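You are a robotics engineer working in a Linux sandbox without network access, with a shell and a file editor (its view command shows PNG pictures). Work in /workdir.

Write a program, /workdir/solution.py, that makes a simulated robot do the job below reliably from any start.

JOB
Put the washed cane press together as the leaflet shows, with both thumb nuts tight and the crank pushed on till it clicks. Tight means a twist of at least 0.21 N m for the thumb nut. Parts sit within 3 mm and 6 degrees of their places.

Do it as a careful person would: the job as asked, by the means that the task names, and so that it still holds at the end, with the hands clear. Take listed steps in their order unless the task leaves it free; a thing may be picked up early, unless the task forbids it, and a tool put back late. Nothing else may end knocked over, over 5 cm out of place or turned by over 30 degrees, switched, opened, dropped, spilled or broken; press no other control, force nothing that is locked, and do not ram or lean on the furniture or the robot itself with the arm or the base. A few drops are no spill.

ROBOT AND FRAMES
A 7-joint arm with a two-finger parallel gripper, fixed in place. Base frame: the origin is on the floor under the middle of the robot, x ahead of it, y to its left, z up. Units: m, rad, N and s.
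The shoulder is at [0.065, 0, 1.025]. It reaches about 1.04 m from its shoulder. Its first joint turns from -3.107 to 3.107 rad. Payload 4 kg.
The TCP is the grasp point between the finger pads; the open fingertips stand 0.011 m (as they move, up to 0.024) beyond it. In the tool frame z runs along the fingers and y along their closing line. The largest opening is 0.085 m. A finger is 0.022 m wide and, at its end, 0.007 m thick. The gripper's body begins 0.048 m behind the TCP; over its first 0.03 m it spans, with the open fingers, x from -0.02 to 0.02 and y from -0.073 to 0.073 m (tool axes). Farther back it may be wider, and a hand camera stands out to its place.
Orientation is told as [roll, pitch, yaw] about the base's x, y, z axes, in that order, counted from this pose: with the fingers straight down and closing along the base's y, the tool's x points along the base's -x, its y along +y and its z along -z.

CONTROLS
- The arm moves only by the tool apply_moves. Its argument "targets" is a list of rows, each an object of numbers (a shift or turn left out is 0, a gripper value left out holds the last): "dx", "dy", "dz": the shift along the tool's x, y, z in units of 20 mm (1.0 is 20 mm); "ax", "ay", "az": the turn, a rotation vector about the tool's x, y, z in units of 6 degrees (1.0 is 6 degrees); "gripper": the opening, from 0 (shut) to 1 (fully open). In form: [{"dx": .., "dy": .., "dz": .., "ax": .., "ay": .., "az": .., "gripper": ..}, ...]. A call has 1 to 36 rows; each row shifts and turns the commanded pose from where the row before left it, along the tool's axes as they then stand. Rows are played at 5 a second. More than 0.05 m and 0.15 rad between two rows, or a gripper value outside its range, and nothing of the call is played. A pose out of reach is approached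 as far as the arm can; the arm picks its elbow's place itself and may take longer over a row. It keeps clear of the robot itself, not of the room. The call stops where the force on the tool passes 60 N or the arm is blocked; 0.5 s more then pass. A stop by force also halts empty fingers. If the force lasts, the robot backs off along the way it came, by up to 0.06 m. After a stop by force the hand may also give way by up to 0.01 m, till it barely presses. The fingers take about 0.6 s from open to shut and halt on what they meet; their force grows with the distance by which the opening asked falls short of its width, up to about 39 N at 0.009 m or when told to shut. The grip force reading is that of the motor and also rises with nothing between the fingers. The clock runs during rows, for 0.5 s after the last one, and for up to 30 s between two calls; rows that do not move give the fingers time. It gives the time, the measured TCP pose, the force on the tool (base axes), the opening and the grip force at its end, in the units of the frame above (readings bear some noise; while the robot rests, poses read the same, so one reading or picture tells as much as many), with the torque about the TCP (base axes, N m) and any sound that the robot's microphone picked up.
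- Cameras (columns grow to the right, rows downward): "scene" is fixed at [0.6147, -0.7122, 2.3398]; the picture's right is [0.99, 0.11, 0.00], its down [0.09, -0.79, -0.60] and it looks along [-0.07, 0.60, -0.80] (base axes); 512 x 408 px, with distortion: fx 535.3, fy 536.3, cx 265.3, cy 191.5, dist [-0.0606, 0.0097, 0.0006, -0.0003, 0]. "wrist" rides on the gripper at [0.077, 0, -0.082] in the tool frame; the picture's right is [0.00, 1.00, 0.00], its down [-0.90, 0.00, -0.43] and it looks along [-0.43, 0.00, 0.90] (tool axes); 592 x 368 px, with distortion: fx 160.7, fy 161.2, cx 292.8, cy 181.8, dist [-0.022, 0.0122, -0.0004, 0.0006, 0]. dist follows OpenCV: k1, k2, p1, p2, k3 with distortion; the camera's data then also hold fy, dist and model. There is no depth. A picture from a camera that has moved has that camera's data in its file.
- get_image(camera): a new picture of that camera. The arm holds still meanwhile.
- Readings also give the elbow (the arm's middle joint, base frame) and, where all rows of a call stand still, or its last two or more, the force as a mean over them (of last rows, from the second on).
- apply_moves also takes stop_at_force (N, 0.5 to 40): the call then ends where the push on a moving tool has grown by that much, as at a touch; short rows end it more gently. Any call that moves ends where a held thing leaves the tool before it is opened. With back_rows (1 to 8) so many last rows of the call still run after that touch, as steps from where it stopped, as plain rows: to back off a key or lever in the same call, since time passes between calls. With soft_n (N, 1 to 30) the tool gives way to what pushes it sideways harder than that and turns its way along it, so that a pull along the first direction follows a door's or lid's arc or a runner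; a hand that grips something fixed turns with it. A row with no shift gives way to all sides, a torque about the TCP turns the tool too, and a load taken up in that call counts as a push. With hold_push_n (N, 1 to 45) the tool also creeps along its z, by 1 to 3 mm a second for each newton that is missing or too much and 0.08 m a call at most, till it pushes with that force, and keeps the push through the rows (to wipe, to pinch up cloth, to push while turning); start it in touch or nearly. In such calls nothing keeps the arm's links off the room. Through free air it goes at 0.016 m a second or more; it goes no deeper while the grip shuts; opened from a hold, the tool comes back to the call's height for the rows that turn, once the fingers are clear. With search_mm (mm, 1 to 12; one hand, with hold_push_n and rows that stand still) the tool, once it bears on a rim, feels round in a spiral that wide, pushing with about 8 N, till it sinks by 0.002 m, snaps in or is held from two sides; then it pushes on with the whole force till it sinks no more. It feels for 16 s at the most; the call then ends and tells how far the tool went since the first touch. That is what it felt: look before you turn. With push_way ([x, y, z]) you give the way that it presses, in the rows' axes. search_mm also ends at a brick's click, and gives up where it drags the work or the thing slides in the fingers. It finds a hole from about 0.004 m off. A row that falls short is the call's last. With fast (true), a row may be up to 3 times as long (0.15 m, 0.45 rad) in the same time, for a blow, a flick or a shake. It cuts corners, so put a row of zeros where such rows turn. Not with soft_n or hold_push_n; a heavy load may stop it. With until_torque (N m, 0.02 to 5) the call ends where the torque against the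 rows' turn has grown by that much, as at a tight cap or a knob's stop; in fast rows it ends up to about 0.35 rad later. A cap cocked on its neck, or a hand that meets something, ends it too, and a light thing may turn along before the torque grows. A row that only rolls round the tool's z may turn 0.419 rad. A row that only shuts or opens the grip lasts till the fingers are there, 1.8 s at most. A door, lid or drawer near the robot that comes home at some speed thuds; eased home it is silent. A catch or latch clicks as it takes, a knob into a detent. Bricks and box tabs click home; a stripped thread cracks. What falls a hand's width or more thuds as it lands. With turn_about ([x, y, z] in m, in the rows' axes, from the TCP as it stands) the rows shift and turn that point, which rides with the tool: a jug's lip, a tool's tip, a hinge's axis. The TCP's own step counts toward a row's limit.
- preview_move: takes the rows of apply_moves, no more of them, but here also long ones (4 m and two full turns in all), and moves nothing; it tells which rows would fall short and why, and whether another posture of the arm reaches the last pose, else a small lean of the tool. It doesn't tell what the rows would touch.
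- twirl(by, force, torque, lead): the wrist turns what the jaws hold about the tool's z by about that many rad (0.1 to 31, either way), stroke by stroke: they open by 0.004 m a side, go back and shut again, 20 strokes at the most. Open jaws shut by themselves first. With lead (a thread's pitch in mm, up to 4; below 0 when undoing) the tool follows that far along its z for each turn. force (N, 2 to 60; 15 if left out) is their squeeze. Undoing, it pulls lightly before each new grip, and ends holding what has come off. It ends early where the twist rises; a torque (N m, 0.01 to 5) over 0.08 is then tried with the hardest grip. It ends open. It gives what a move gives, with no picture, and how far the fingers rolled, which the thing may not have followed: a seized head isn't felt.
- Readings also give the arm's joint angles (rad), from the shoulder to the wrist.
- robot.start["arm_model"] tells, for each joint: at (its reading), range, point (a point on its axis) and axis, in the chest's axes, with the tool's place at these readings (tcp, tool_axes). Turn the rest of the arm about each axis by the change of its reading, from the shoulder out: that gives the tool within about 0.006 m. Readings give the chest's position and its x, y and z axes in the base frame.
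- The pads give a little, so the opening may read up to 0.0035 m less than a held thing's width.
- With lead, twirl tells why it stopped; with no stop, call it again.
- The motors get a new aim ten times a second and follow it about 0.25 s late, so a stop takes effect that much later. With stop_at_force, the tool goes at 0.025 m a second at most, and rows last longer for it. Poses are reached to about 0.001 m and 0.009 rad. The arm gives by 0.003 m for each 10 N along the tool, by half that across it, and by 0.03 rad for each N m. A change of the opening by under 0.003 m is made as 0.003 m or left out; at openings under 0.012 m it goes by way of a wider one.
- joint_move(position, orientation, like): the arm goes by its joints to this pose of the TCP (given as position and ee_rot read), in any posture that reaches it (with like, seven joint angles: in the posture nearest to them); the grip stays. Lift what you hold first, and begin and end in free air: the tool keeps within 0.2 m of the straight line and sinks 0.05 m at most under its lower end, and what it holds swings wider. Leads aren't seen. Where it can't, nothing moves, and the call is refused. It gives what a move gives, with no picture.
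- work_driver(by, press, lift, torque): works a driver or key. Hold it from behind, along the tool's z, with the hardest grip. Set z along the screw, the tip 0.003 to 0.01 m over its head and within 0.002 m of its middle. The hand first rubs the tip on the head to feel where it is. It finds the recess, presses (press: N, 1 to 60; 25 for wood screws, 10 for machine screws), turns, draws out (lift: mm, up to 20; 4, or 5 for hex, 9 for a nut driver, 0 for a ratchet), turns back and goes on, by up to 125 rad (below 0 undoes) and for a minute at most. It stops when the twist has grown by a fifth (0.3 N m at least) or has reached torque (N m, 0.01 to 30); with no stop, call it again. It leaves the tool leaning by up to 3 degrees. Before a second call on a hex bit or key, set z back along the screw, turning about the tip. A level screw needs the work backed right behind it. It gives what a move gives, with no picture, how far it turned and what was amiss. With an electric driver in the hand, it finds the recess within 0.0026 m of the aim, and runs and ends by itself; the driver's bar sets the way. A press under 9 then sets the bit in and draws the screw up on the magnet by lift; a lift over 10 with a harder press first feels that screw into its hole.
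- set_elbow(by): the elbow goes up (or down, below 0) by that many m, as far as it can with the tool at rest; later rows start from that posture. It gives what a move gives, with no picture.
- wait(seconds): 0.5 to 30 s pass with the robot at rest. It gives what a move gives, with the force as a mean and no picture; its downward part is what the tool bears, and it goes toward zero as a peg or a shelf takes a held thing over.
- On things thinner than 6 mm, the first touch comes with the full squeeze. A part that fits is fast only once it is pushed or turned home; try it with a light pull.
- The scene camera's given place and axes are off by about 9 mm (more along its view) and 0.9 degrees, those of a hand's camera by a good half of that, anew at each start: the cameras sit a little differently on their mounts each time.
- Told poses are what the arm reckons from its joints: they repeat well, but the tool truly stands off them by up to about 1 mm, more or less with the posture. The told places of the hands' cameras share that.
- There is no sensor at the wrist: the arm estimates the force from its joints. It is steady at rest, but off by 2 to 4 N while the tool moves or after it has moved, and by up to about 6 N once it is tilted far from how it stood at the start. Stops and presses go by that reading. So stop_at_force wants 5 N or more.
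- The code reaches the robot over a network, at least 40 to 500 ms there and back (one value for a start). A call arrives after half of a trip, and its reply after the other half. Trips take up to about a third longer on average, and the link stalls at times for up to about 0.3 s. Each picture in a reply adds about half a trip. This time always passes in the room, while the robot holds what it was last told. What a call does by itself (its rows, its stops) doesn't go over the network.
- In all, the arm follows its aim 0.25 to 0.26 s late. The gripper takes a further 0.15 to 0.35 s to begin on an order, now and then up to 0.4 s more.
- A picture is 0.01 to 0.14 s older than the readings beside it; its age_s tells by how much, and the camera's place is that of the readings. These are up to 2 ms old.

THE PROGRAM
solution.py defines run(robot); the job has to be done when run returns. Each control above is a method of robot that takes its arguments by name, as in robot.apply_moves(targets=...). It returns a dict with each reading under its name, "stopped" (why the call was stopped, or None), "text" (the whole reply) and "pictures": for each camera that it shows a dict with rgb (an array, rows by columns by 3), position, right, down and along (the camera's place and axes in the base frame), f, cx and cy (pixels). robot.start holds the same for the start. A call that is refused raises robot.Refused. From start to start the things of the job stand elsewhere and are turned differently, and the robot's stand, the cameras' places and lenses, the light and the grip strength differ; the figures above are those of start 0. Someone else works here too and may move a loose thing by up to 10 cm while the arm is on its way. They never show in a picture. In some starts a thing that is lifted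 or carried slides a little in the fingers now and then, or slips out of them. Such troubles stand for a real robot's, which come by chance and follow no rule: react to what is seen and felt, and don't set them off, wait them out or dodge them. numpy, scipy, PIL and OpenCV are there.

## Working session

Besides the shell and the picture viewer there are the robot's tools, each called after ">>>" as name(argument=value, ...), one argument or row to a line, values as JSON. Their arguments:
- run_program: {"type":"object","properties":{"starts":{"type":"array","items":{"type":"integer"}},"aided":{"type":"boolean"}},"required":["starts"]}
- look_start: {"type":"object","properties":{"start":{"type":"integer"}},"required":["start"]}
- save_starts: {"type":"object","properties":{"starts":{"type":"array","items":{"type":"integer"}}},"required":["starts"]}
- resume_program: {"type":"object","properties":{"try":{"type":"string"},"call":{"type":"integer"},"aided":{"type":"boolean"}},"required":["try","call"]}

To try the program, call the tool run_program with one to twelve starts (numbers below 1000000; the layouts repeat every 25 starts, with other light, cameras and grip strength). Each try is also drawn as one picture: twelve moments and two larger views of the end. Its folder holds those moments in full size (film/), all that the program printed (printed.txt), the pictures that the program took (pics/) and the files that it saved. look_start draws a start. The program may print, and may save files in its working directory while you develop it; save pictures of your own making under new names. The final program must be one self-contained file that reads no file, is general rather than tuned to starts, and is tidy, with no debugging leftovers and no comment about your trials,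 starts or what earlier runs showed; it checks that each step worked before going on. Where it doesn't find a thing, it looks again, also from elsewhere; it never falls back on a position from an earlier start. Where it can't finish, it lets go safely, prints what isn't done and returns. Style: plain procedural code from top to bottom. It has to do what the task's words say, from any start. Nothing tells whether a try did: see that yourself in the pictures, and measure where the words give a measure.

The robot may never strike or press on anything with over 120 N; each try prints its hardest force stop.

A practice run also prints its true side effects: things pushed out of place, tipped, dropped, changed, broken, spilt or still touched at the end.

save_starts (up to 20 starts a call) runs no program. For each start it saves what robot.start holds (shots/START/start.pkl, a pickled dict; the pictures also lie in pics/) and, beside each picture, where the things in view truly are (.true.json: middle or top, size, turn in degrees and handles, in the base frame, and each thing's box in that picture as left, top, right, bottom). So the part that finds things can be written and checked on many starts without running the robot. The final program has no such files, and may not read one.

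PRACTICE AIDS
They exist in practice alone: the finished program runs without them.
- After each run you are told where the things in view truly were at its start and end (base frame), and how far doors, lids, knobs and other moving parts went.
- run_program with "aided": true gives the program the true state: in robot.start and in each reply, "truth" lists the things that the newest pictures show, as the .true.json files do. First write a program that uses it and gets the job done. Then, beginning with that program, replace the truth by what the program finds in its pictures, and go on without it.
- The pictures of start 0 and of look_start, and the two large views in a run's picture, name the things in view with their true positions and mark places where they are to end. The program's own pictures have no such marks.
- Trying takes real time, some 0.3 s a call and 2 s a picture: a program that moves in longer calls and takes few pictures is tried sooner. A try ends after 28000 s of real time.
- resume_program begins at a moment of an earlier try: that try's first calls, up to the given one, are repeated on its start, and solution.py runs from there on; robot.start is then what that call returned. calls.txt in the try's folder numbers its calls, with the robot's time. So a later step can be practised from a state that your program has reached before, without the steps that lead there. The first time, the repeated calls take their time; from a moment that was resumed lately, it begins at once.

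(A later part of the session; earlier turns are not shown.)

>>> run_program(
  starts=[166,167,168,169,170,171,172,173,174,175,176,177],
)

```text
start 166: the program ran to its end; ended at 1152 s after 551 calls; force stops 0; side effects: none; picture: runs/042_start166/film.png
truly, at the start (base frame, m): juice pan middle [0.297, 0.326, 0.756], turned -123.0 degrees; pulp strainer middle [0.551, 0.459, 0.766], turned 134.0 degrees; drive roller middle [0.542, 0.099, 0.773], turned 105.0 degrees; bearing block middle [0.153, 0.425, 0.758], turned 80.0 degrees; bearing block middle [0.378, 0.152, 0.758], turned -143.0 degrees; pressure roller middle [0.595, 0.178, 0.773], turned 57.0 degrees; top yoke middle [0.123, 0.595, 0.767], turned -154.0 degrees; thumb nut middle [0.361, 0.485, 0.749], turned -23.0 degrees; thumb nut middle [0.489, 0.645, 0.749], turned 102.0 degrees; press crank middle [0.696, -0.007, 0.753], turned 35.0 degrees
truly, at the end (base frame, m): juice pan middle [0.509, 0.297, 0.768], turned -45.0 degrees; pulp strainer middle [0.47, 0.257, 0.782], turned -45.0 degrees; drive roller middle [0.539, 0.309, 0.855], turned -135.0 degrees; bearing block middle [0.569, 0.279, 0.881], turned -45.0 degrees; pressure roller middle [0.53, 0.319, 0.908], turned -135.0 degrees; top yoke middle [0.531, 0.319, 0.945], turned 135.0 degrees; thumb nut middle [0.472, 0.337, 0.955], turned -44.0 degrees; thumb nut middle [0.589, 0.299, 0.955], turned 46.0 degrees; press crank middle [0.618, 0.229, 0.814], turned -139.0 degrees; roller cradle middle [0.562, 0.142, 0.749], turned -42.0 degrees; leaflet middle [0.902, 0.198, 0.873], turned -62.0 degrees
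Setback: the block left the fingers
The press is put together.

start 167: the program ran to its end; ended at 3389 s after 1861 calls; force stops 0; side effects: mill nut2 on the floor; picture: runs/042_start167/film.png
truly, at the start (base frame, m): juice pan middle [0.385, 0.16, 0.756], turned -83.0 degrees; pulp strainer middle [0.369, 0.036, 0.766], turned -141.0 degrees; drive roller middle [0.482, -0.298, 0.773], turned 40.0 degrees; bearing block middle [0.365, -0.316, 0.758], turned -60.0 degrees; bearing block middle [0.344, -0.099, 0.758], turned 107.0 degrees; pressure roller middle [0.575, -0.314, 0.773], turned -9.0 degrees; top yoke middle [0.623, 0.133, 0.766], turned -102.0 degrees; thumb nut middle [0.544, 0.003, 0.749], turned -171.0 degrees; thumb nut middle [0.5, 0.317, 0.749], turned -100.0 degrees; press crank middle [0.505, -0.504, 0.753], turned 23.0 degrees
truly, at the end (base frame, m): juice pan middle [0.521, -0.101, 0.768], turned -90.0 degrees; pulp strainer middle [0.466, -0.102, 0.782], turned 90.0 degrees; drive roller middle [0.55, -0.114, 0.855], turned 180.0 degrees; top yoke middle [0.55, -0.1, 0.945], turned -90.0 degrees; thumb nut middle [0.544, 0.003, 0.749], turned -171.0 degrees; press crank middle [0.505, -0.504, 0.753], turned 23.0 degrees; roller cradle middle [0.529, -0.299, 0.749], turned -108.0 degrees
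Setback: the nut left the fingers
Setback: the fingers did not close on the nut as meant
Setback: the fingers did not close on the nut as meant
Setback: the fingers did not close on the nut as meant
Setback: the nut isn't seen clearly
Setback: the fingers did not close on the nut as meant
Setback: the nut isn't seen clearly
Setback: the fingers did not close on the nut as meant
Setback: the fingers did not close on the nut as meant
Setback: the fingers did not close on the nut as meant
Setback: the nut isn't seen clearly
Setback: the fingers did not close on the nut as meant
Not done: nut, nut, crank

start 168: the program ran to its end; ended at 1514 s after 609 calls; force stops 0; side effects: none; picture: runs/042_start168/film.png
truly, at the start (base frame, m): juice pan middle [0.413, -0.06, 0.756], turned -91.0 degrees; pulp strainer middle [0.605, 0.013, 0.766], turned -37.0 degrees; drive roller middle [0.495, -0.38, 0.773], turned 55.0 degrees; bearing block middle [0.301, -0.276, 0.758], turned 149.0 degrees; bearing block middle [0.323, -0.153, 0.758], turned 33.0 degrees; pressure roller middle [0.589, -0.372, 0.773], turned 6.0 degrees; top yoke middle [0.381, 0.168, 0.767], turned -96.0 degrees; thumb nut middle [0.592, 0.247, 0.749], turned 139.0 degrees; thumb nut middle [0.647, -0.136, 0.749], turned 160.0 degrees; press crank middle [0.476, -0.563, 0.753], turned -36.0 degrees
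truly, at the end (base frame, m): juice pan middle [0.52, -0.201, 0.768], turned -90.0 degrees; pulp strainer middle [0.465, -0.2, 0.782], turned -90.0 degrees; drive roller middle [0.55, -0.213, 0.855], turned 180.0 degrees; bearing block middle [0.55, -0.254, 0.881], turned -90.0 degrees; pressure roller middle [0.55, -0.199, 0.908], turned 0.0 degrees; top yoke middle [0.55, -0.201, 0.945], turned 90.0 degrees; thumb nut middle [0.578, -0.255, 0.955], turned 68.0 degrees; thumb nut middle [0.522, -0.145, 0.955], turned 118.0 degrees; press crank middle [0.551, -0.325, 0.814], turned 0.0 degrees; roller cradle middle [0.543, -0.368, 0.749], turned -93.0 degrees; leaflet middle [0.778, -0.468, 0.873], turned -84.0 degrees
Setback: the strainer left the fingers
Setback: the block left the fingers
The press is put together.

start 169: the program ran to its end; ended at 1189 s after 576 calls; force stops 0; side effects: none; picture: runs/042_start169/film.png
truly, at the start (base frame, m): juice pan middle [0.37, 0.344, 0.756], turned 161.0 degrees; pulp strainer middle [0.547, 0.495, 0.766], turned 80.0 degrees; drive roller middle [0.705, 0.114, 0.773], turned 138.0 degrees; bearing block middle [0.559, 0.08, 0.758], turned -96.0 degrees; bearing block middle [0.451, 0.093, 0.758], turned 51.0 degrees; pressure roller middle [0.707, 0.209, 0.773], turned 89.0 degrees; top yoke middle [0.369, 0.692, 0.767], turned 106.0 degrees; thumb nut middle [0.266, 0.414, 0.749], turned -70.0 degrees; thumb nut middle [0.134, 0.461, 0.749], turned 106.0 degrees; press crank middle [0.752, -0.097, 0.753], turned 67.0 degrees
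truly, at the end (base frame, m): juice pan middle [0.545, 0.261, 0.768], turned -45.0 degrees; pulp strainer middle [0.506, 0.221, 0.782], turned -45.0 degrees; drive roller middle [0.574, 0.273, 0.855], turned -135.0 degrees; bearing block middle [0.605, 0.244, 0.881], turned 135.0 degrees; pressure roller middle [0.566, 0.283, 0.908], turned 45.0 degrees; top yoke middle [0.566, 0.282, 0.945], turned -45.0 degrees; thumb nut middle [0.507, 0.302, 0.955], turned -99.0 degrees; thumb nut middle [0.624, 0.264, 0.955], turned 31.0 degrees; press crank middle [0.654, 0.194, 0.814], turned 46.0 degrees; roller cradle middle [0.699, 0.162, 0.749], turned -10.0 degrees; leaflet middle [0.934, 0.344, 0.873], turned -45.0 degrees
The press is put together.

start 170: the program ran to its end; ended at 1083 s after 529 calls; force stops 0; side effects: none; picture: runs/042_start170/film.png
truly, at the start (base frame, m): juice pan middle [0.388, 0.091, 0.756], turned -22.0 degrees; pulp strainer middle [0.682, 0.049, 0.766], turned -165.0 degrees; drive roller middle [0.578, -0.258, 0.773], turned 44.0 degrees; bearing block middle [0.442, -0.151, 0.758], turned 68.0 degrees; bearing block middle [0.369, -0.065, 0.758], turned 130.0 degrees; pressure roller middle [0.673, -0.267, 0.773], turned -5.0 degrees; top yoke middle [0.688, 0.368, 0.767], turned -47.0 degrees; thumb nut middle [0.383, 0.412, 0.749], turned 167.0 degrees; thumb nut middle [0.416, 0.266, 0.749], turned 167.0 degrees; press crank middle [0.412, -0.402, 0.753], turned 10.0 degrees
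truly, at the end (base frame, m): juice pan middle [0.52, -0.051, 0.768], turned -90.0 degrees; pulp strainer middle [0.465, -0.052, 0.782], turned 90.0 degrees; drive roller middle [0.55, -0.063, 0.855], turned -180.0 degrees; bearing block middle [0.55, -0.105, 0.881], turned 90.0 degrees; pressure roller middle [0.55, -0.05, 0.908], turned 0.0 degrees; top yoke middle [0.55, -0.05, 0.945], turned -90.0 degrees; thumb nut middle [0.578, -0.105, 0.955], turned 98.0 degrees; thumb nut middle [0.522, 0.005, 0.955], turned 126.0 degrees; press crank middle [0.549, -0.175, 0.814], turned 180.0 degrees; roller cradle middle [0.626, -0.256, 0.749], turned -104.0 degrees; leaflet middle [0.846, -0.341, 0.873], turned -88.0 degrees
The press is put together.

start 171: the program ran to its end; ended at 1445 s after 634 calls; force stops 0; side effects: none; picture: runs/042_start171/film.png
truly, at the start (base frame, m): juice pan middle [0.446, -0.029, 0.756], turned -112.0 degrees; pulp strainer middle [0.721, -0.052, 0.766], turned -73.0 degrees; drive roller middle [0.56, -0.467, 0.773], turned 33.0 degrees; bearing block middle [0.395, -0.256, 0.758], turned 178.0 degrees; bearing block middle [0.358, -0.338, 0.758], turned 1.0 degrees; pressure roller middle [0.651, -0.494, 0.773], turned -16.0 degrees; top yoke middle [0.513, 0.218, 0.767], turned -178.0 degrees; thumb nut middle [0.581, 0.01, 0.749], turned -45.0 degrees; thumb nut middle [0.403, 0.189, 0.749], turned -70.0 degrees; press crank middle [0.499, -0.63, 0.753], turned -11.0 degrees; yoke rest middle [0.56, 0.095, 0.752], turned -90.0 degrees
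truly, at the end (base frame, m): juice pan middle [0.52, -0.251, 0.768], turned -90.0 degrees; pulp strainer middle [0.464, -0.252, 0.782], turned -90.0 degrees; drive roller middle [0.55, -0.263, 0.855], turned 180.0 degrees; bearing block middle [0.55, -0.305, 0.881], turned 90.0 degrees; pressure roller middle [0.549, -0.25, 0.908], turned -180.0 degrees; top yoke middle [0.549, -0.251, 0.945], turned 90.0 degrees; thumb nut middle [0.522, -0.195, 0.955], turned -96.0 degrees; thumb nut middle [0.578, -0.305, 0.955], turned -149.0 degrees; press crank middle [0.536, -0.119, 0.759], turned 114.0 degrees; roller cradle middle [0.607, -0.473, 0.749], turned -115.0 degrees
Setback: the crank left the fingers
Setback: there is no grip on the crank as it lies
Setback: there is no grip on the crank as it lies
Setback: there is no grip on the crank as it lies
Setback: there is no grip on the crank as it lies
Setback: there is no grip on the crank as it lies
Setback: there is no grip on the crank as it lies
Setback: there is no grip on the crank as it lies
Setback: there is no grip on the crank as it lies
Setback: there is no grip on the crank as it lies
Setback: there is no grip on the crank as it lies
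Setback: there is no grip on the crank as it lies
Not done: crank

start 172: the program ran to its end; ended at 1348 s after 625 calls; force stops 0; side effects: none; picture: runs/042_start172/film.png
truly, at the start (base frame, m): juice pan middle [0.342, 0.297, 0.756], turned -42.0 degrees; pulp strainer middle [0.485, 0.114, 0.766], turned 39.0 degrees; drive roller middle [0.749, 0.055, 0.773], turned 116.0 degrees; bearing block middle [0.351, 0.427, 0.758], turned 91.0 degrees; bearing block middle [0.577, -0.039, 0.758], turned -50.0 degrees; pressure roller middle [0.788, 0.142, 0.773], turned 67.0 degrees; top yoke middle [0.505, 0.531, 0.77], turned 119.0 degrees; thumb nut middle [0.359, 0.1, 0.749], turned 71.0 degrees; thumb nut middle [0.242, 0.383, 0.749], turned 95.0 degrees; press crank middle [0.853, -0.084, 0.753], turned 67.0 degrees
truly, at the end (base frame, m): juice pan middle [0.581, 0.226, 0.768], turned -45.0 degrees; pulp strainer middle [0.541, 0.187, 0.782], turned -45.0 degrees; drive roller middle [0.61, 0.239, 0.855], turned -135.0 degrees; bearing block middle [0.64, 0.209, 0.881], turned -45.0 degrees; pressure roller middle [0.601, 0.248, 0.908], turned -135.0 degrees; top yoke middle [0.602, 0.247, 0.945], turned -45.0 degrees; thumb nut middle [0.542, 0.267, 0.955], turned 36.0 degrees; thumb nut middle [0.66, 0.228, 0.955], turned 30.0 degrees; press crank middle [0.689, 0.158, 0.814], turned -135.0 degrees; roller cradle middle [0.762, 0.102, 0.749], turned -32.0 degrees; leaflet middle [1.001, 0.21, 0.873], turned -43.0 degrees
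Setback: the pan has turned in the fingers
The press is put together.

start 173: the program ran to its end; ended at 1149 s after 534 calls; force stops 0; side effects: none; picture: runs/042_start173/film.png
truly, at the start (base frame, m): juice pan middle [0.327, 0.36, 0.756], turned 107.0 degrees; pulp strainer middle [0.515, 0.326, 0.766], turned 165.0 degrees; drive roller middle [0.479, -0.041, 0.773], turned 47.0 degrees; bearing block middle [0.394, 0.015, 0.758], turned -28.0 degrees; bearing block middle [0.662, 0.239, 0.758], turned 1.0 degrees; pressure roller middle [0.574, -0.045, 0.773], turned -2.0 degrees; top yoke middle [0.355, 0.609, 0.767], turned -25.0 degrees; thumb nut middle [0.269, 0.144, 0.749], turned -136.0 degrees; thumb nut middle [0.494, 0.405, 0.749], turned -160.0 degrees; press crank middle [0.312, -0.081, 0.753], turned -14.0 degrees; roller cradle middle [0.528, -0.036, 0.749], turned -101.0 degrees
truly, at the end (base frame, m): juice pan middle [0.469, 0.201, 0.768], turned -90.0 degrees; pulp strainer middle [0.412, 0.201, 0.782], turned -90.0 degrees; drive roller middle [0.499, 0.187, 0.855], turned 180.0 degrees; bearing block middle [0.5, 0.256, 0.881], turned -90.0 degrees; bearing block middle [0.5, 0.145, 0.881], turned -90.0 degrees; pressure roller middle [0.501, 0.2, 0.908], turned 180.0 degrees; top yoke middle [0.5, 0.201, 0.945], turned 90.0 degrees; thumb nut middle [0.472, 0.255, 0.955], turned -168.0 degrees; thumb nut middle [0.528, 0.145, 0.955], turned 160.0 degrees; press crank middle [0.5, 0.075, 0.814], turned 63.0 degrees; roller cradle middle [0.526, -0.036, 0.749], turned -101.0 degrees; leaflet middle [0.742, -0.055, 0.873], turned -91.0 degrees
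The press is put together.

start 174: the program ran to its end; ended at 1528 s after 731 calls; force stops 0; side effects: none; picture: runs/042_start174/film.png
truly, at the start (base frame, m): juice pan middle [0.478, 0.387, 0.756], turned -45.0 degrees; pulp strainer middle [0.23, 0.335, 0.766], turned -127.0 degrees; drive roller middle [0.705, 0.15, 0.773], turned 94.0 degrees; bearing block middle [0.322, 0.213, 0.758], turned 40.0 degrees; bearing block middle [0.464, 0.057, 0.758], turned -51.0 degrees; pressure roller middle [0.773, 0.217, 0.773], turned 45.0 degrees; top yoke middle [0.382, 0.651, 0.766], turned 15.0 degrees; thumb nut middle [0.33, 0.273, 0.749], turned -61.0 degrees; thumb nut middle [0.117, 0.405, 0.749], turned 117.0 degrees; press crank middle [0.653, -0.063, 0.753], turned 46.0 degrees; yoke rest middle [0.329, 0.534, 0.752], turned -45.0 degrees
truly, at the end (base frame, m): juice pan middle [0.544, 0.263, 0.768], turned -45.0 degrees; pulp strainer middle [0.505, 0.222, 0.782], turned 135.0 degrees; drive roller middle [0.575, 0.273, 0.855], turned 45.0 degrees; bearing block middle [0.111, 0.184, 0.06], turned -165.0 degrees; bearing block middle [0.464, 0.057, 0.758], turned -51.0 degrees; pressure roller middle [0.773, 0.217, 0.773], turned -148.0 degrees; top yoke middle [0.382, 0.651, 0.766], turned 15.0 degrees; thumb nut middle [0.33, 0.273, 0.749], turned -61.0 degrees; thumb nut middle [0.117, 0.405, 0.749], turned 117.0 degrees; press crank middle [0.653, -0.063, 0.753], turned 46.0 degrees; yoke rest middle [0.329, 0.534, 0.752], turned -45.0 degrees
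Setback: the block left the fingers
Setback: the block left the fingers
Setback: the block isn't to be seen
Setback: the block isn't to be seen
Setback: the block isn't to be seen
Setback: the block isn't to be seen
Setback: the block isn't to be seen
Setback: the block isn't to be seen
Setback: the block isn't to be seen
Setback: the block isn't to be seen
Setback: the block isn't to be seen
Setback: the block isn't to be seen
Not done: block, block, pressure roller, yoke, nut, nut, crank

start 175: the program ran to its end; ended at 1130 s after 531 calls; force stops 0; side effects: none; picture: runs/042_start175/film.png
truly, at the start (base frame, m): juice pan middle [0.111, 0.568, 0.756], turned 135.0 degrees; pulp strainer middle [0.457, 0.532, 0.766], turned 12.0 degrees; drive roller middle [0.697, 0.284, 0.773], turned 107.0 degrees; bearing block middle [0.556, 0.507, 0.758], turned -104.0 degrees; bearing block middle [0.391, 0.239, 0.758], turned 133.0 degrees; pressure roller middle [0.748, 0.364, 0.773], turned 58.0 degrees; top yoke middle [0.485, 0.722, 0.767], turned 95.0 degrees; thumb nut middle [0.377, 0.475, 0.749], turned 8.0 degrees; thumb nut middle [0.287, 0.471, 0.749], turned 113.0 degrees; press crank middle [0.638, 0.154, 0.753], turned 22.0 degrees
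truly, at the end (base frame, m): juice pan middle [0.51, 0.368, 0.768], turned -45.0 degrees; pulp strainer middle [0.472, 0.327, 0.782], turned -45.0 degrees; drive roller middle [0.54, 0.38, 0.855], turned -135.0 degrees; bearing block middle [0.569, 0.35, 0.881], turned -45.0 degrees; bearing block middle [0.491, 0.428, 0.881], turned 135.0 degrees; pressure roller middle [0.53, 0.389, 0.908], turned -135.0 degrees; top yoke middle [0.53, 0.389, 0.945], turned -45.0 degrees; thumb nut middle [0.589, 0.37, 0.955], turned -13.0 degrees; thumb nut middle [0.472, 0.408, 0.955], turned 86.0 degrees; press crank middle [0.619, 0.3, 0.814], turned -135.0 degrees; roller cradle middle [0.717, 0.328, 0.749], turned -40.0 degrees; leaflet middle [0.92, 0.424, 0.873], turned -47.0 degrees
The press is put together.

start 176: the program ran to its end; ended at 1215 s after 529 calls; force stops 0; side effects: none; picture: runs/042_start176/film.png
truly, at the start (base frame, m): juice pan middle [0.281, 0.4, 0.756], turned 114.0 degrees; pulp strainer middle [0.408, 0.521, 0.766], turned -178.0 degrees; drive roller middle [0.599, 0.192, 0.773], turned 88.0 degrees; bearing block middle [0.569, 0.039, 0.758], turned -158.0 degrees; bearing block middle [0.48, 0.146, 0.758], turned -130.0 degrees; pressure roller middle [0.673, 0.25, 0.773], turned 39.0 degrees; top yoke middle [0.274, 0.692, 0.771], turned -72.0 degrees; thumb nut middle [0.159, 0.587, 0.749], turned -44.0 degrees; thumb nut middle [0.236, 0.558, 0.749], turned -118.0 degrees; press crank middle [0.727, 0.036, 0.753], turned 74.0 degrees
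truly, at the end (base frame, m): juice pan middle [0.51, 0.367, 0.768], turned -44.0 degrees; pulp strainer middle [0.472, 0.326, 0.782], turned 135.0 degrees; drive roller middle [0.539, 0.38, 0.855], turned -135.0 degrees; bearing block middle [0.569, 0.35, 0.881], turned -45.0 degrees; pressure roller middle [0.53, 0.389, 0.908], turned 45.0 degrees; top yoke middle [0.531, 0.388, 0.945], turned 135.0 degrees; thumb nut middle [0.589, 0.37, 0.955], turned -95.0 degrees; thumb nut middle [0.472, 0.408, 0.955], turned -141.0 degrees; press crank middle [0.619, 0.301, 0.814], turned 45.0 degrees; roller cradle middle [0.631, 0.226, 0.749], turned -60.0 degrees; leaflet middle [0.854, 0.389, 0.873], turned -58.0 degrees
The press is put together.

start 177: the program ran to its end; ended at 1409 s after 660 calls; force stops 0; side effects: none; picture: runs/042_start177/film.png
truly, at the start (base frame, m): juice pan middle [0.356, 0.513, 0.756], turned 13.0 degrees; pulp strainer middle [0.46, 0.219, 0.766], turned -138.0 degrees; drive roller middle [0.496, -0.116, 0.773], turned 21.0 degrees; bearing block middle [0.343, 0.271, 0.758], turned -13.0 degrees; bearing block middle [0.645, 0.067, 0.758], turned 35.0 degrees; pressure roller middle [0.58, -0.161, 0.773], turned -27.0 degrees; top yoke middle [0.658, 0.339, 0.771], turned -116.0 degrees; thumb nut middle [0.45, 0.312, 0.749], turned 25.0 degrees; thumb nut middle [0.558, 0.209, 0.749], turned -60.0 degrees; press crank middle [0.345, -0.211, 0.753], turned -7.0 degrees
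truly, at the end (base frame, m): juice pan middle [0.52, 0.049, 0.768], turned -90.0 degrees; pulp strainer middle [0.465, 0.05, 0.782], turned -90.0 degrees; drive roller middle [0.55, 0.037, 0.855], turned -180.0 degrees; bearing block middle [0.55, 0.106, 0.881], turned 90.0 degrees; bearing block middle [0.55, -0.004, 0.881], turned 90.0 degrees; pressure roller middle [0.549, 0.051, 0.908], turned 0.0 degrees; top yoke middle [0.55, 0.05, 0.945], turned -90.0 degrees; thumb nut middle [0.522, 0.105, 0.955], turned -22.0 degrees; thumb nut middle [0.578, -0.005, 0.955], turned -93.0 degrees; press crank middle [0.55, -0.075, 0.814], turned 179.0 degrees; roller cradle middle [0.541, -0.132, 0.749], turned -126.0 degrees; leaflet middle [0.847, -0.244, 0.873], turned -85.0 degrees
Setback: the block left the fingers
Setback: the block left the fingers
Setback: there is no free way across
Setback: the crank left the fingers
The press is put together.
```

```bash
cd /workdir && ls && ls runs | tail -20 && wc -l src/*.py
```

```text
a.txt
b.txt
base0.py
build.py
cal.pkl
cal2.pkl
cal3.pkl
data.py
dbg.py
dev.py
ex1.py
ex10.py
ex11.py
ex12.py
ex13.py
ex14.py
ex15.py
ex16.py
ex17.py
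ex2.py
ex3.py
ex4.py
ex5.py
ex6.py
ex7.py
ex8.py
ex9.py
final_v7.py
fitframe.py
fitlib.py
fitparts.py
fitshape.py
frames_scene.pkl
mont.py
parts.py
pics
rep.py
runs
shots
show.py
solution.py
src
src_v1
src_v2
src_v3
src_v4
src_v5
src_v6
src_v7
start0
t1.py
t10.py
t11.py
t12.py
t13.py
t14.py
t15.py
t16.py
t17.py
t18.py
t19.py
t2.py
t20.py
t21.py
t22.py
t23.py
t24.py
t25.py
t26.py
t27.py
t28.py
t29.py
t3.py
t30.py
t31.py
t32.py
t33.py
t34.py
t35.py
t36.py
t37.py
t38.py
t39.py
t4.py
t40.py
t41.py
t42.py
t43.py
t44.py
t45.py
t46.py
t47.py
t48.py
t49.py
t5.py
t50.py
t51.py
t52.py
t53.py
t54.py
t55.py
t56.py
t57.py
t6.py
t7.py
t8.py
t9.py
v
view.py
040_start159
040_start160
040_start161
040_start162
040_start163
040_start164
040_start165
041_start157
042_start166
042_start167
042_start168
042_start169
042_start170
042_start171
042_start172
042_start173
042_start174
042_start175
042_start176
042_start177
  185 src/a_shapes.py
   40 src/b_hand.py
  222 src/c_vision.py
  149 src/d_arm.py
  199 src/e_find.py
  223 src/f_plan.py
  344 src/g_work.py
  292 src/h_job.py
 1654 total
```

```bash
cd /workdir && cat src/a_shapes.py src/b_hand.py
```

```text
"""Puts the cane press together in the leaflet's order.

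Every thing is a set of convex solids. Its pose comes from fitting the edges of these solids to the hand
camera's pictures; the same solids serve to plan grips and paths that touch nothing else.
Poses are 4 x 4 matrices in m. The press frame's axes: x to the crank side, y to the back, z up from the table.
"""
from functools import lru_cache
from itertools import product
from types import SimpleNamespace

import cv2
import numpy as np
from numpy.linalg import inv, norm
from scipy.spatial import ConvexHull
from scipy.spatial.transform import Rotation

MM = 0.001
PI = np.pi
X, Y, Z = np.eye(3)
W = SimpleNamespace()       # what is known of the robot and the table at present


# ---------------------------------------------------------------- poses and solids

def pose(point=(0, 0, 0), turn=(0, 0, 0)):
    """A pose from a point and a rotation vector or matrix."""
    T = np.eye(4)
    T[:3, 3] = point
    T[:3, :3] = turn if np.ndim(turn) == 2 else Rotation.from_rotvec(turn).as_matrix()
    return T


def spin(turn):
    return pose(turn=turn)


def carry(T, points):
    return np.asarray(points) @ T[:3, :3].T + T[:3, 3]


def turn_of(T):
    return Rotation.from_matrix(T[:3, :3]).as_rotvec()


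def apart(A, B):
    """Distance and angle between two poses."""
    return norm(A[:3, 3] - B[:3, 3]), norm(turn_of(inv(A) @ B))


def nudged(T, step, about):
    """T shifted by step[:3] and turned by step[3:] about a point, all in the outer axes."""
    return pose(about + step[:3], step[3:]) @ pose(-about) @ T


def box(x0, x1, y0, y1, z0, z1):
    return np.array(list(product((x0, x1), (y0, y1), (z0, z1))), float)


def lathe(axis, profile, centre=(0, 0), sides=28):
    """A solid of revolution about an axis (0, 1, 2) from (height, radius) pairs."""
    turns = np.arange(sides) * 2 * PI / sides
    points = [(h, centre[0] + r * np.cos(t), centre[1] + r * np.sin(t)) for h, r in profile for t in turns]
    return np.roll(points, axis, axis=1)


def hexagon(profile, roll):
    return carry(spin(roll * X), lathe(0, profile, sides=6))


def tray(x, y, height, wall):
    return [box(-x, x, -y, y, 0, 3), box(-x, wall - x, -y, y, 3, height), box(x - wall, x, -y, y, 3, height),
            box(wall - x, x - wall, -y, wall - y, 3, height), box(wall - x, x - wall, y - wall, y, 3, height)]


def depths(model, points):
    """How far each point lies outside each solid (negative inside)."""
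    return np.maximum.reduceat(points @ model.planes[:, :3].T + model.planes[:, 3], model.first, axis=1)


def make_model(solids_mm, spacing=2.0):
    """Face planes of the solids, and points along their free edges with direction and the two face normals."""
    solids = [np.asarray(s, float) * MM for s in solids_mm]
    planes, first, edges = [], [], []
    for k, corners in enumerate(solids):
        hull = ConvexHull(corners)
        first.append(len(planes))
        planes += list(np.unique(hull.equations.round(7), axis=0))
        for i, side in product(range(len(hull.simplices)), range(3)):
            j = hull.neighbors[i, side]
            if j > i and hull.equations[i, :3] @ hull.equations[j, :3] < 0.9999:
                ends = corners[np.delete(hull.simplices[i], side)]
                edges.append((k, ends[0], ends[1] - ends[0], hull.equations[[i, j], :3]))
    owner, start, stretch, normals = (np.array(column) for column in zip(*edges))
    corners = np.vstack(solids)
    model = SimpleNamespace(solids=solids, corners=corners, planes=np.array(planes), first=np.array(first),
                            middle=(corners.min(0) + corners.max(0)) / 2, half=np.ptp(corners, axis=0) / 2)
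    model.radius = norm(corners - model.middle, axis=1).max()
    length = norm(stretch, axis=1)
    count = np.maximum(1, np.round(length / (spacing * MM)).astype(int))
    e = np.repeat(np.arange(len(edges)), count)
    points = start[e] + stretch[e] * np.concatenate([(np.arange(n) + 0.5) / n for n in count])[:, None]
    along, normals = stretch[e] / length[e, None], normals[e]
    free = np.ones(len(points), bool)
    for k in (0, 1):
        beyond = np.cross(along, normals[:, k])
        beyond *= np.sign((beyond * normals[:, 1 - k]).sum(1))[:, None]
        outside = depths(model, points + 2e-4 * beyond - 1e-4 * normals[:, k])
        outside[np.arange(len(points)), owner[e]] = 1
        free &= outside.min(1) > 0
    model.points, model.along, model.normals = points[free], along[free], normals[free]
    model.length = (length / count)[e][free]
    model.sharp = (model.normals[:, 0] * model.normals[:, 1]).sum(1) < 0.8
    return model


def gap(first, A, second, B):
    """About how far two models stand apart at the poses A and B; below zero they overlap."""
    least = 0.03
    for model, other, T in ((first, second, inv(A) @ B), (second, first, inv(B) @ A)):
        points = carry(T, other.points)
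        points = points[(np.abs(points - model.middle) < model.half + least).all(1)]
        least = depths(model, points).min(initial=least)
    return least


def is_hidden(model, eye, points):
    """Whether the solids block the line from the eye to each point (model axes)."""
    height = model.planes[:, :3] @ eye + model.planes[:, 3] + 5e-5
    slope = (points - eye) @ model.planes[:, :3].T
    slope[np.abs(slope) < 1e-12] = 1e-12
    meet = -height / slope
    enter = np.maximum.reduceat(np.where(slope < 0, meet, 0), model.first, axis=1)
    leave = np.minimum.reduceat(np.where(slope > 0, meet, 1), model.first, axis=1)
    return (np.maximum(enter, 0) < np.minimum(leave, 1)).any(1)


# ---------------------------------------------------------------- the press and its parts (sizes in mm)

BASE_TOP, SLOT_FOOT, CHEEK_TOP, STUD_TOP = 10, 107, 198, 223
STUDS = [(55, 28), (-55, -28)]


def frame_solids():
    solids = [box(-85, 85, -130, 75, 0, BASE_TOP), box(-30, 30, -119, -115, BASE_TOP, BASE_TOP + 4.5),
              box(-30, 30, 58, 62, BASE_TOP, BASE_TOP + 4.5)]
    post = [(8.6, SLOT_FOOT), (42, SLOT_FOOT), (42, CHEEK_TOP), (11.5, CHEEK_TOP), (8.6, CHEEK_TOP - 5)]
    for side in (1, -1):
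        solids.append(box(49 * side, 61 * side, -42, 42, BASE_TOP, SLOT_FOOT))
        solids += [[(x * side, y * end, z) for x in (49, 61) for y, z in post] for end in (1, -1)]
    return solids + [lathe(2, [(CHEEK_TOP, 3.7), (STUD_TOP, 3.7)], stud, 12) for stud in STUDS]


def roller_solids(shaft_end):
    return [lathe(0, [(-40.4, 24), (40.4, 24)]), lathe(0, [(-47.6, 10.2), (47.6, 10.2)], sides=16),
            lathe(0, [(-68, 8), (shaft_end, 8)], sides=16)]


def block_solids():
    flange = [(11.4, 4), (11.4, 33), (8.5, 33), (7.6, 29.6), (7.6, 7.4), (8.5, 4)]
    core = [(7, 0), (8.2, 1.7), (8.2, 35.3), (7, 37)]
    return [[(x * side, y, z) for y in (-14, 14) for x, z in flange] for side in (1, -1)] + [
        [(x, y * side, z) for x in (-7.6, 7.6) for side in (1, -1) for y, z in core]]


MODELS = {
    "frame": make_model(frame_solids(), 3),
    "pan": make_model(tray(46.3, 85, 31.6, 2.6) + [box(-43.7, 43.7, -30, -27.7, 3, 21)], 3),
    "strainer": make_model(tray(42.2, 25, 22.6, 2.8) + [box(-10.7, 10.7, -3, 3, 3, 52)]),
    "drive roller": make_model(roller_solids(76) + [hexagon([(76, 7.6), (91, 7.6), (95, 4.95)], PI / 2)], 2),
    "block": make_model(block_solids(), 1.5),
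    "pressure roller": make_model(roller_solids(68), 2.5),
    "yoke": make_model([box(-70, 70, -42, 42, 0, 7.5), box(-21.5, 21.5, -7, 7, 7.5, 32.3),
                        box(50, 60, -7.3, 7.3, -22, 0), box(-60, -50, -7.3, 7.3, -22, 0)]
                       + [lathe(2, [(7.5, 5), (7.7, 5)], stud, 16) for stud in STUDS], 2.5),
    "nut": make_model([lathe(2, [(5.2, 15.5), (18.2, 15.5)], sides=24), lathe(2, [(0, 9), (5.2, 9)], sides=16),
                       lathe(2, [(18.2, 3.9), (18.4, 3.9)], sides=12)], 1.5),
    "crank": make_model([lathe(0, [(0, 13), (28, 13)], sides=24), box(20.4, 26.8, 0, 90, -7, 7),
                         lathe(0, [(26.8, 9), (34, 12.6), (92.4, 12.6), (98, 8.3)], (82, 0), 20),
                         hexagon([(-0.3, 7.85), (0, 7.85)], 0)]),
    "leaflet": make_model([[(x, y, z) for x in (-210, 210) for y, z in ((-95, 0), (-91, 0), (46, 265), (50, 265))],
                           [(x, y, z) for x in (-150, 150) for y, z in ((-88, 0), (96, 0), (30, 220))]], 8),
    "cradle": make_model([box(-50, 50, -85, 85, 0, 9)] + [box(x - 4, x + 4, y - 3, y + 3, 9, 18)
                                                        for x in (-30, 30) for y in (-69, -26, 26, 69)], 4),
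    "yoke rest": make_model([box(-35, 35, -45, 45, 0, 6), box(-35, 35, -34, -26, 6, 24), box(-35, 35, 26, 34, 6, 24)], 3),
}


# ---------------------------------------------------------------- the hand (tool axes, mm)

FULL_OPEN, PAD_HALF = 0.085, 0.011


def tip_of(opening):
    """How far the fingertips stand beyond the TCP; they swing on links."""
    return np.sqrt(0.0571 ** 2 - (opening / 2 - 0.0049) ** 2) - 0.0325


@lru_cache
def hand_model(opening, whole=True):
    """The fingers and the gripper's body; if whole, also the palm, the cameras and the wrist."""
    half, tip = opening / 2 / MM, tip_of(opening) / MM
    solids = []
    for s in (1, -1):
        solids.append(box(-11, 11, s * half, s * (half + 7.5), tip - 38, tip))
        solids.append([(x, s * y, z) for x in (-11, 11) for y, z in
                       ((half + 7, tip - 6), (half + 12, tip - 12), (half + 15, tip - 38), (half + 7, tip - 38))])
        solids.append([(x, s * y, z) for x in (-19.5, 19.5) for y, z in
                       ((half + 2, tip - 39), (half + 14, tip - 37), (half + 31, tip - 58), (half / 3 + 59, -78),
                        (45, -100), (8, -100), (8, -82), (half + 2, tip - 48))])
    solids += [box(-31, 31, -38, 38, -100, -68), lathe(2, [(-145, 39), (-88, 39)], sides=12)]
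    if whole:
        solids += [box(-11, 11, -20, 20, -68, -46.5), box(30, 100, -15, 15, -112, -80), box(30, 80, -46, 46, -168, -138),
                   box(-60, -30, -15, 15, -140, -95), lathe(2, [(-360, 46), (-145, 46)], sides=12)]
    return make_model(solids, 4 if whole else 50)


def pad_model():
    """The edges of the two open finger pads that show clearly in the hand camera."""
    model = make_model([box(-10.5, 9.1, s * 45.3, s * 50.7, -25.1, 10.2) for s in (1, -1)]
                       + [box(-10.5, 8.7, s * 42.55, s * 45.3, -25.1, 10.2) for s in (1, -1)], 1)
    x, y, z = model.points.T / MM
    clear = np.where(np.abs(y) > 45.2, x > 9, (np.abs(y) < 42.6) & (x < 8.5) & (z > -24.6))
    for field in ("points", "along", "normals", "length", "sharp"):
        setattr(model, field, getattr(model, field)[clear])
    return model
```

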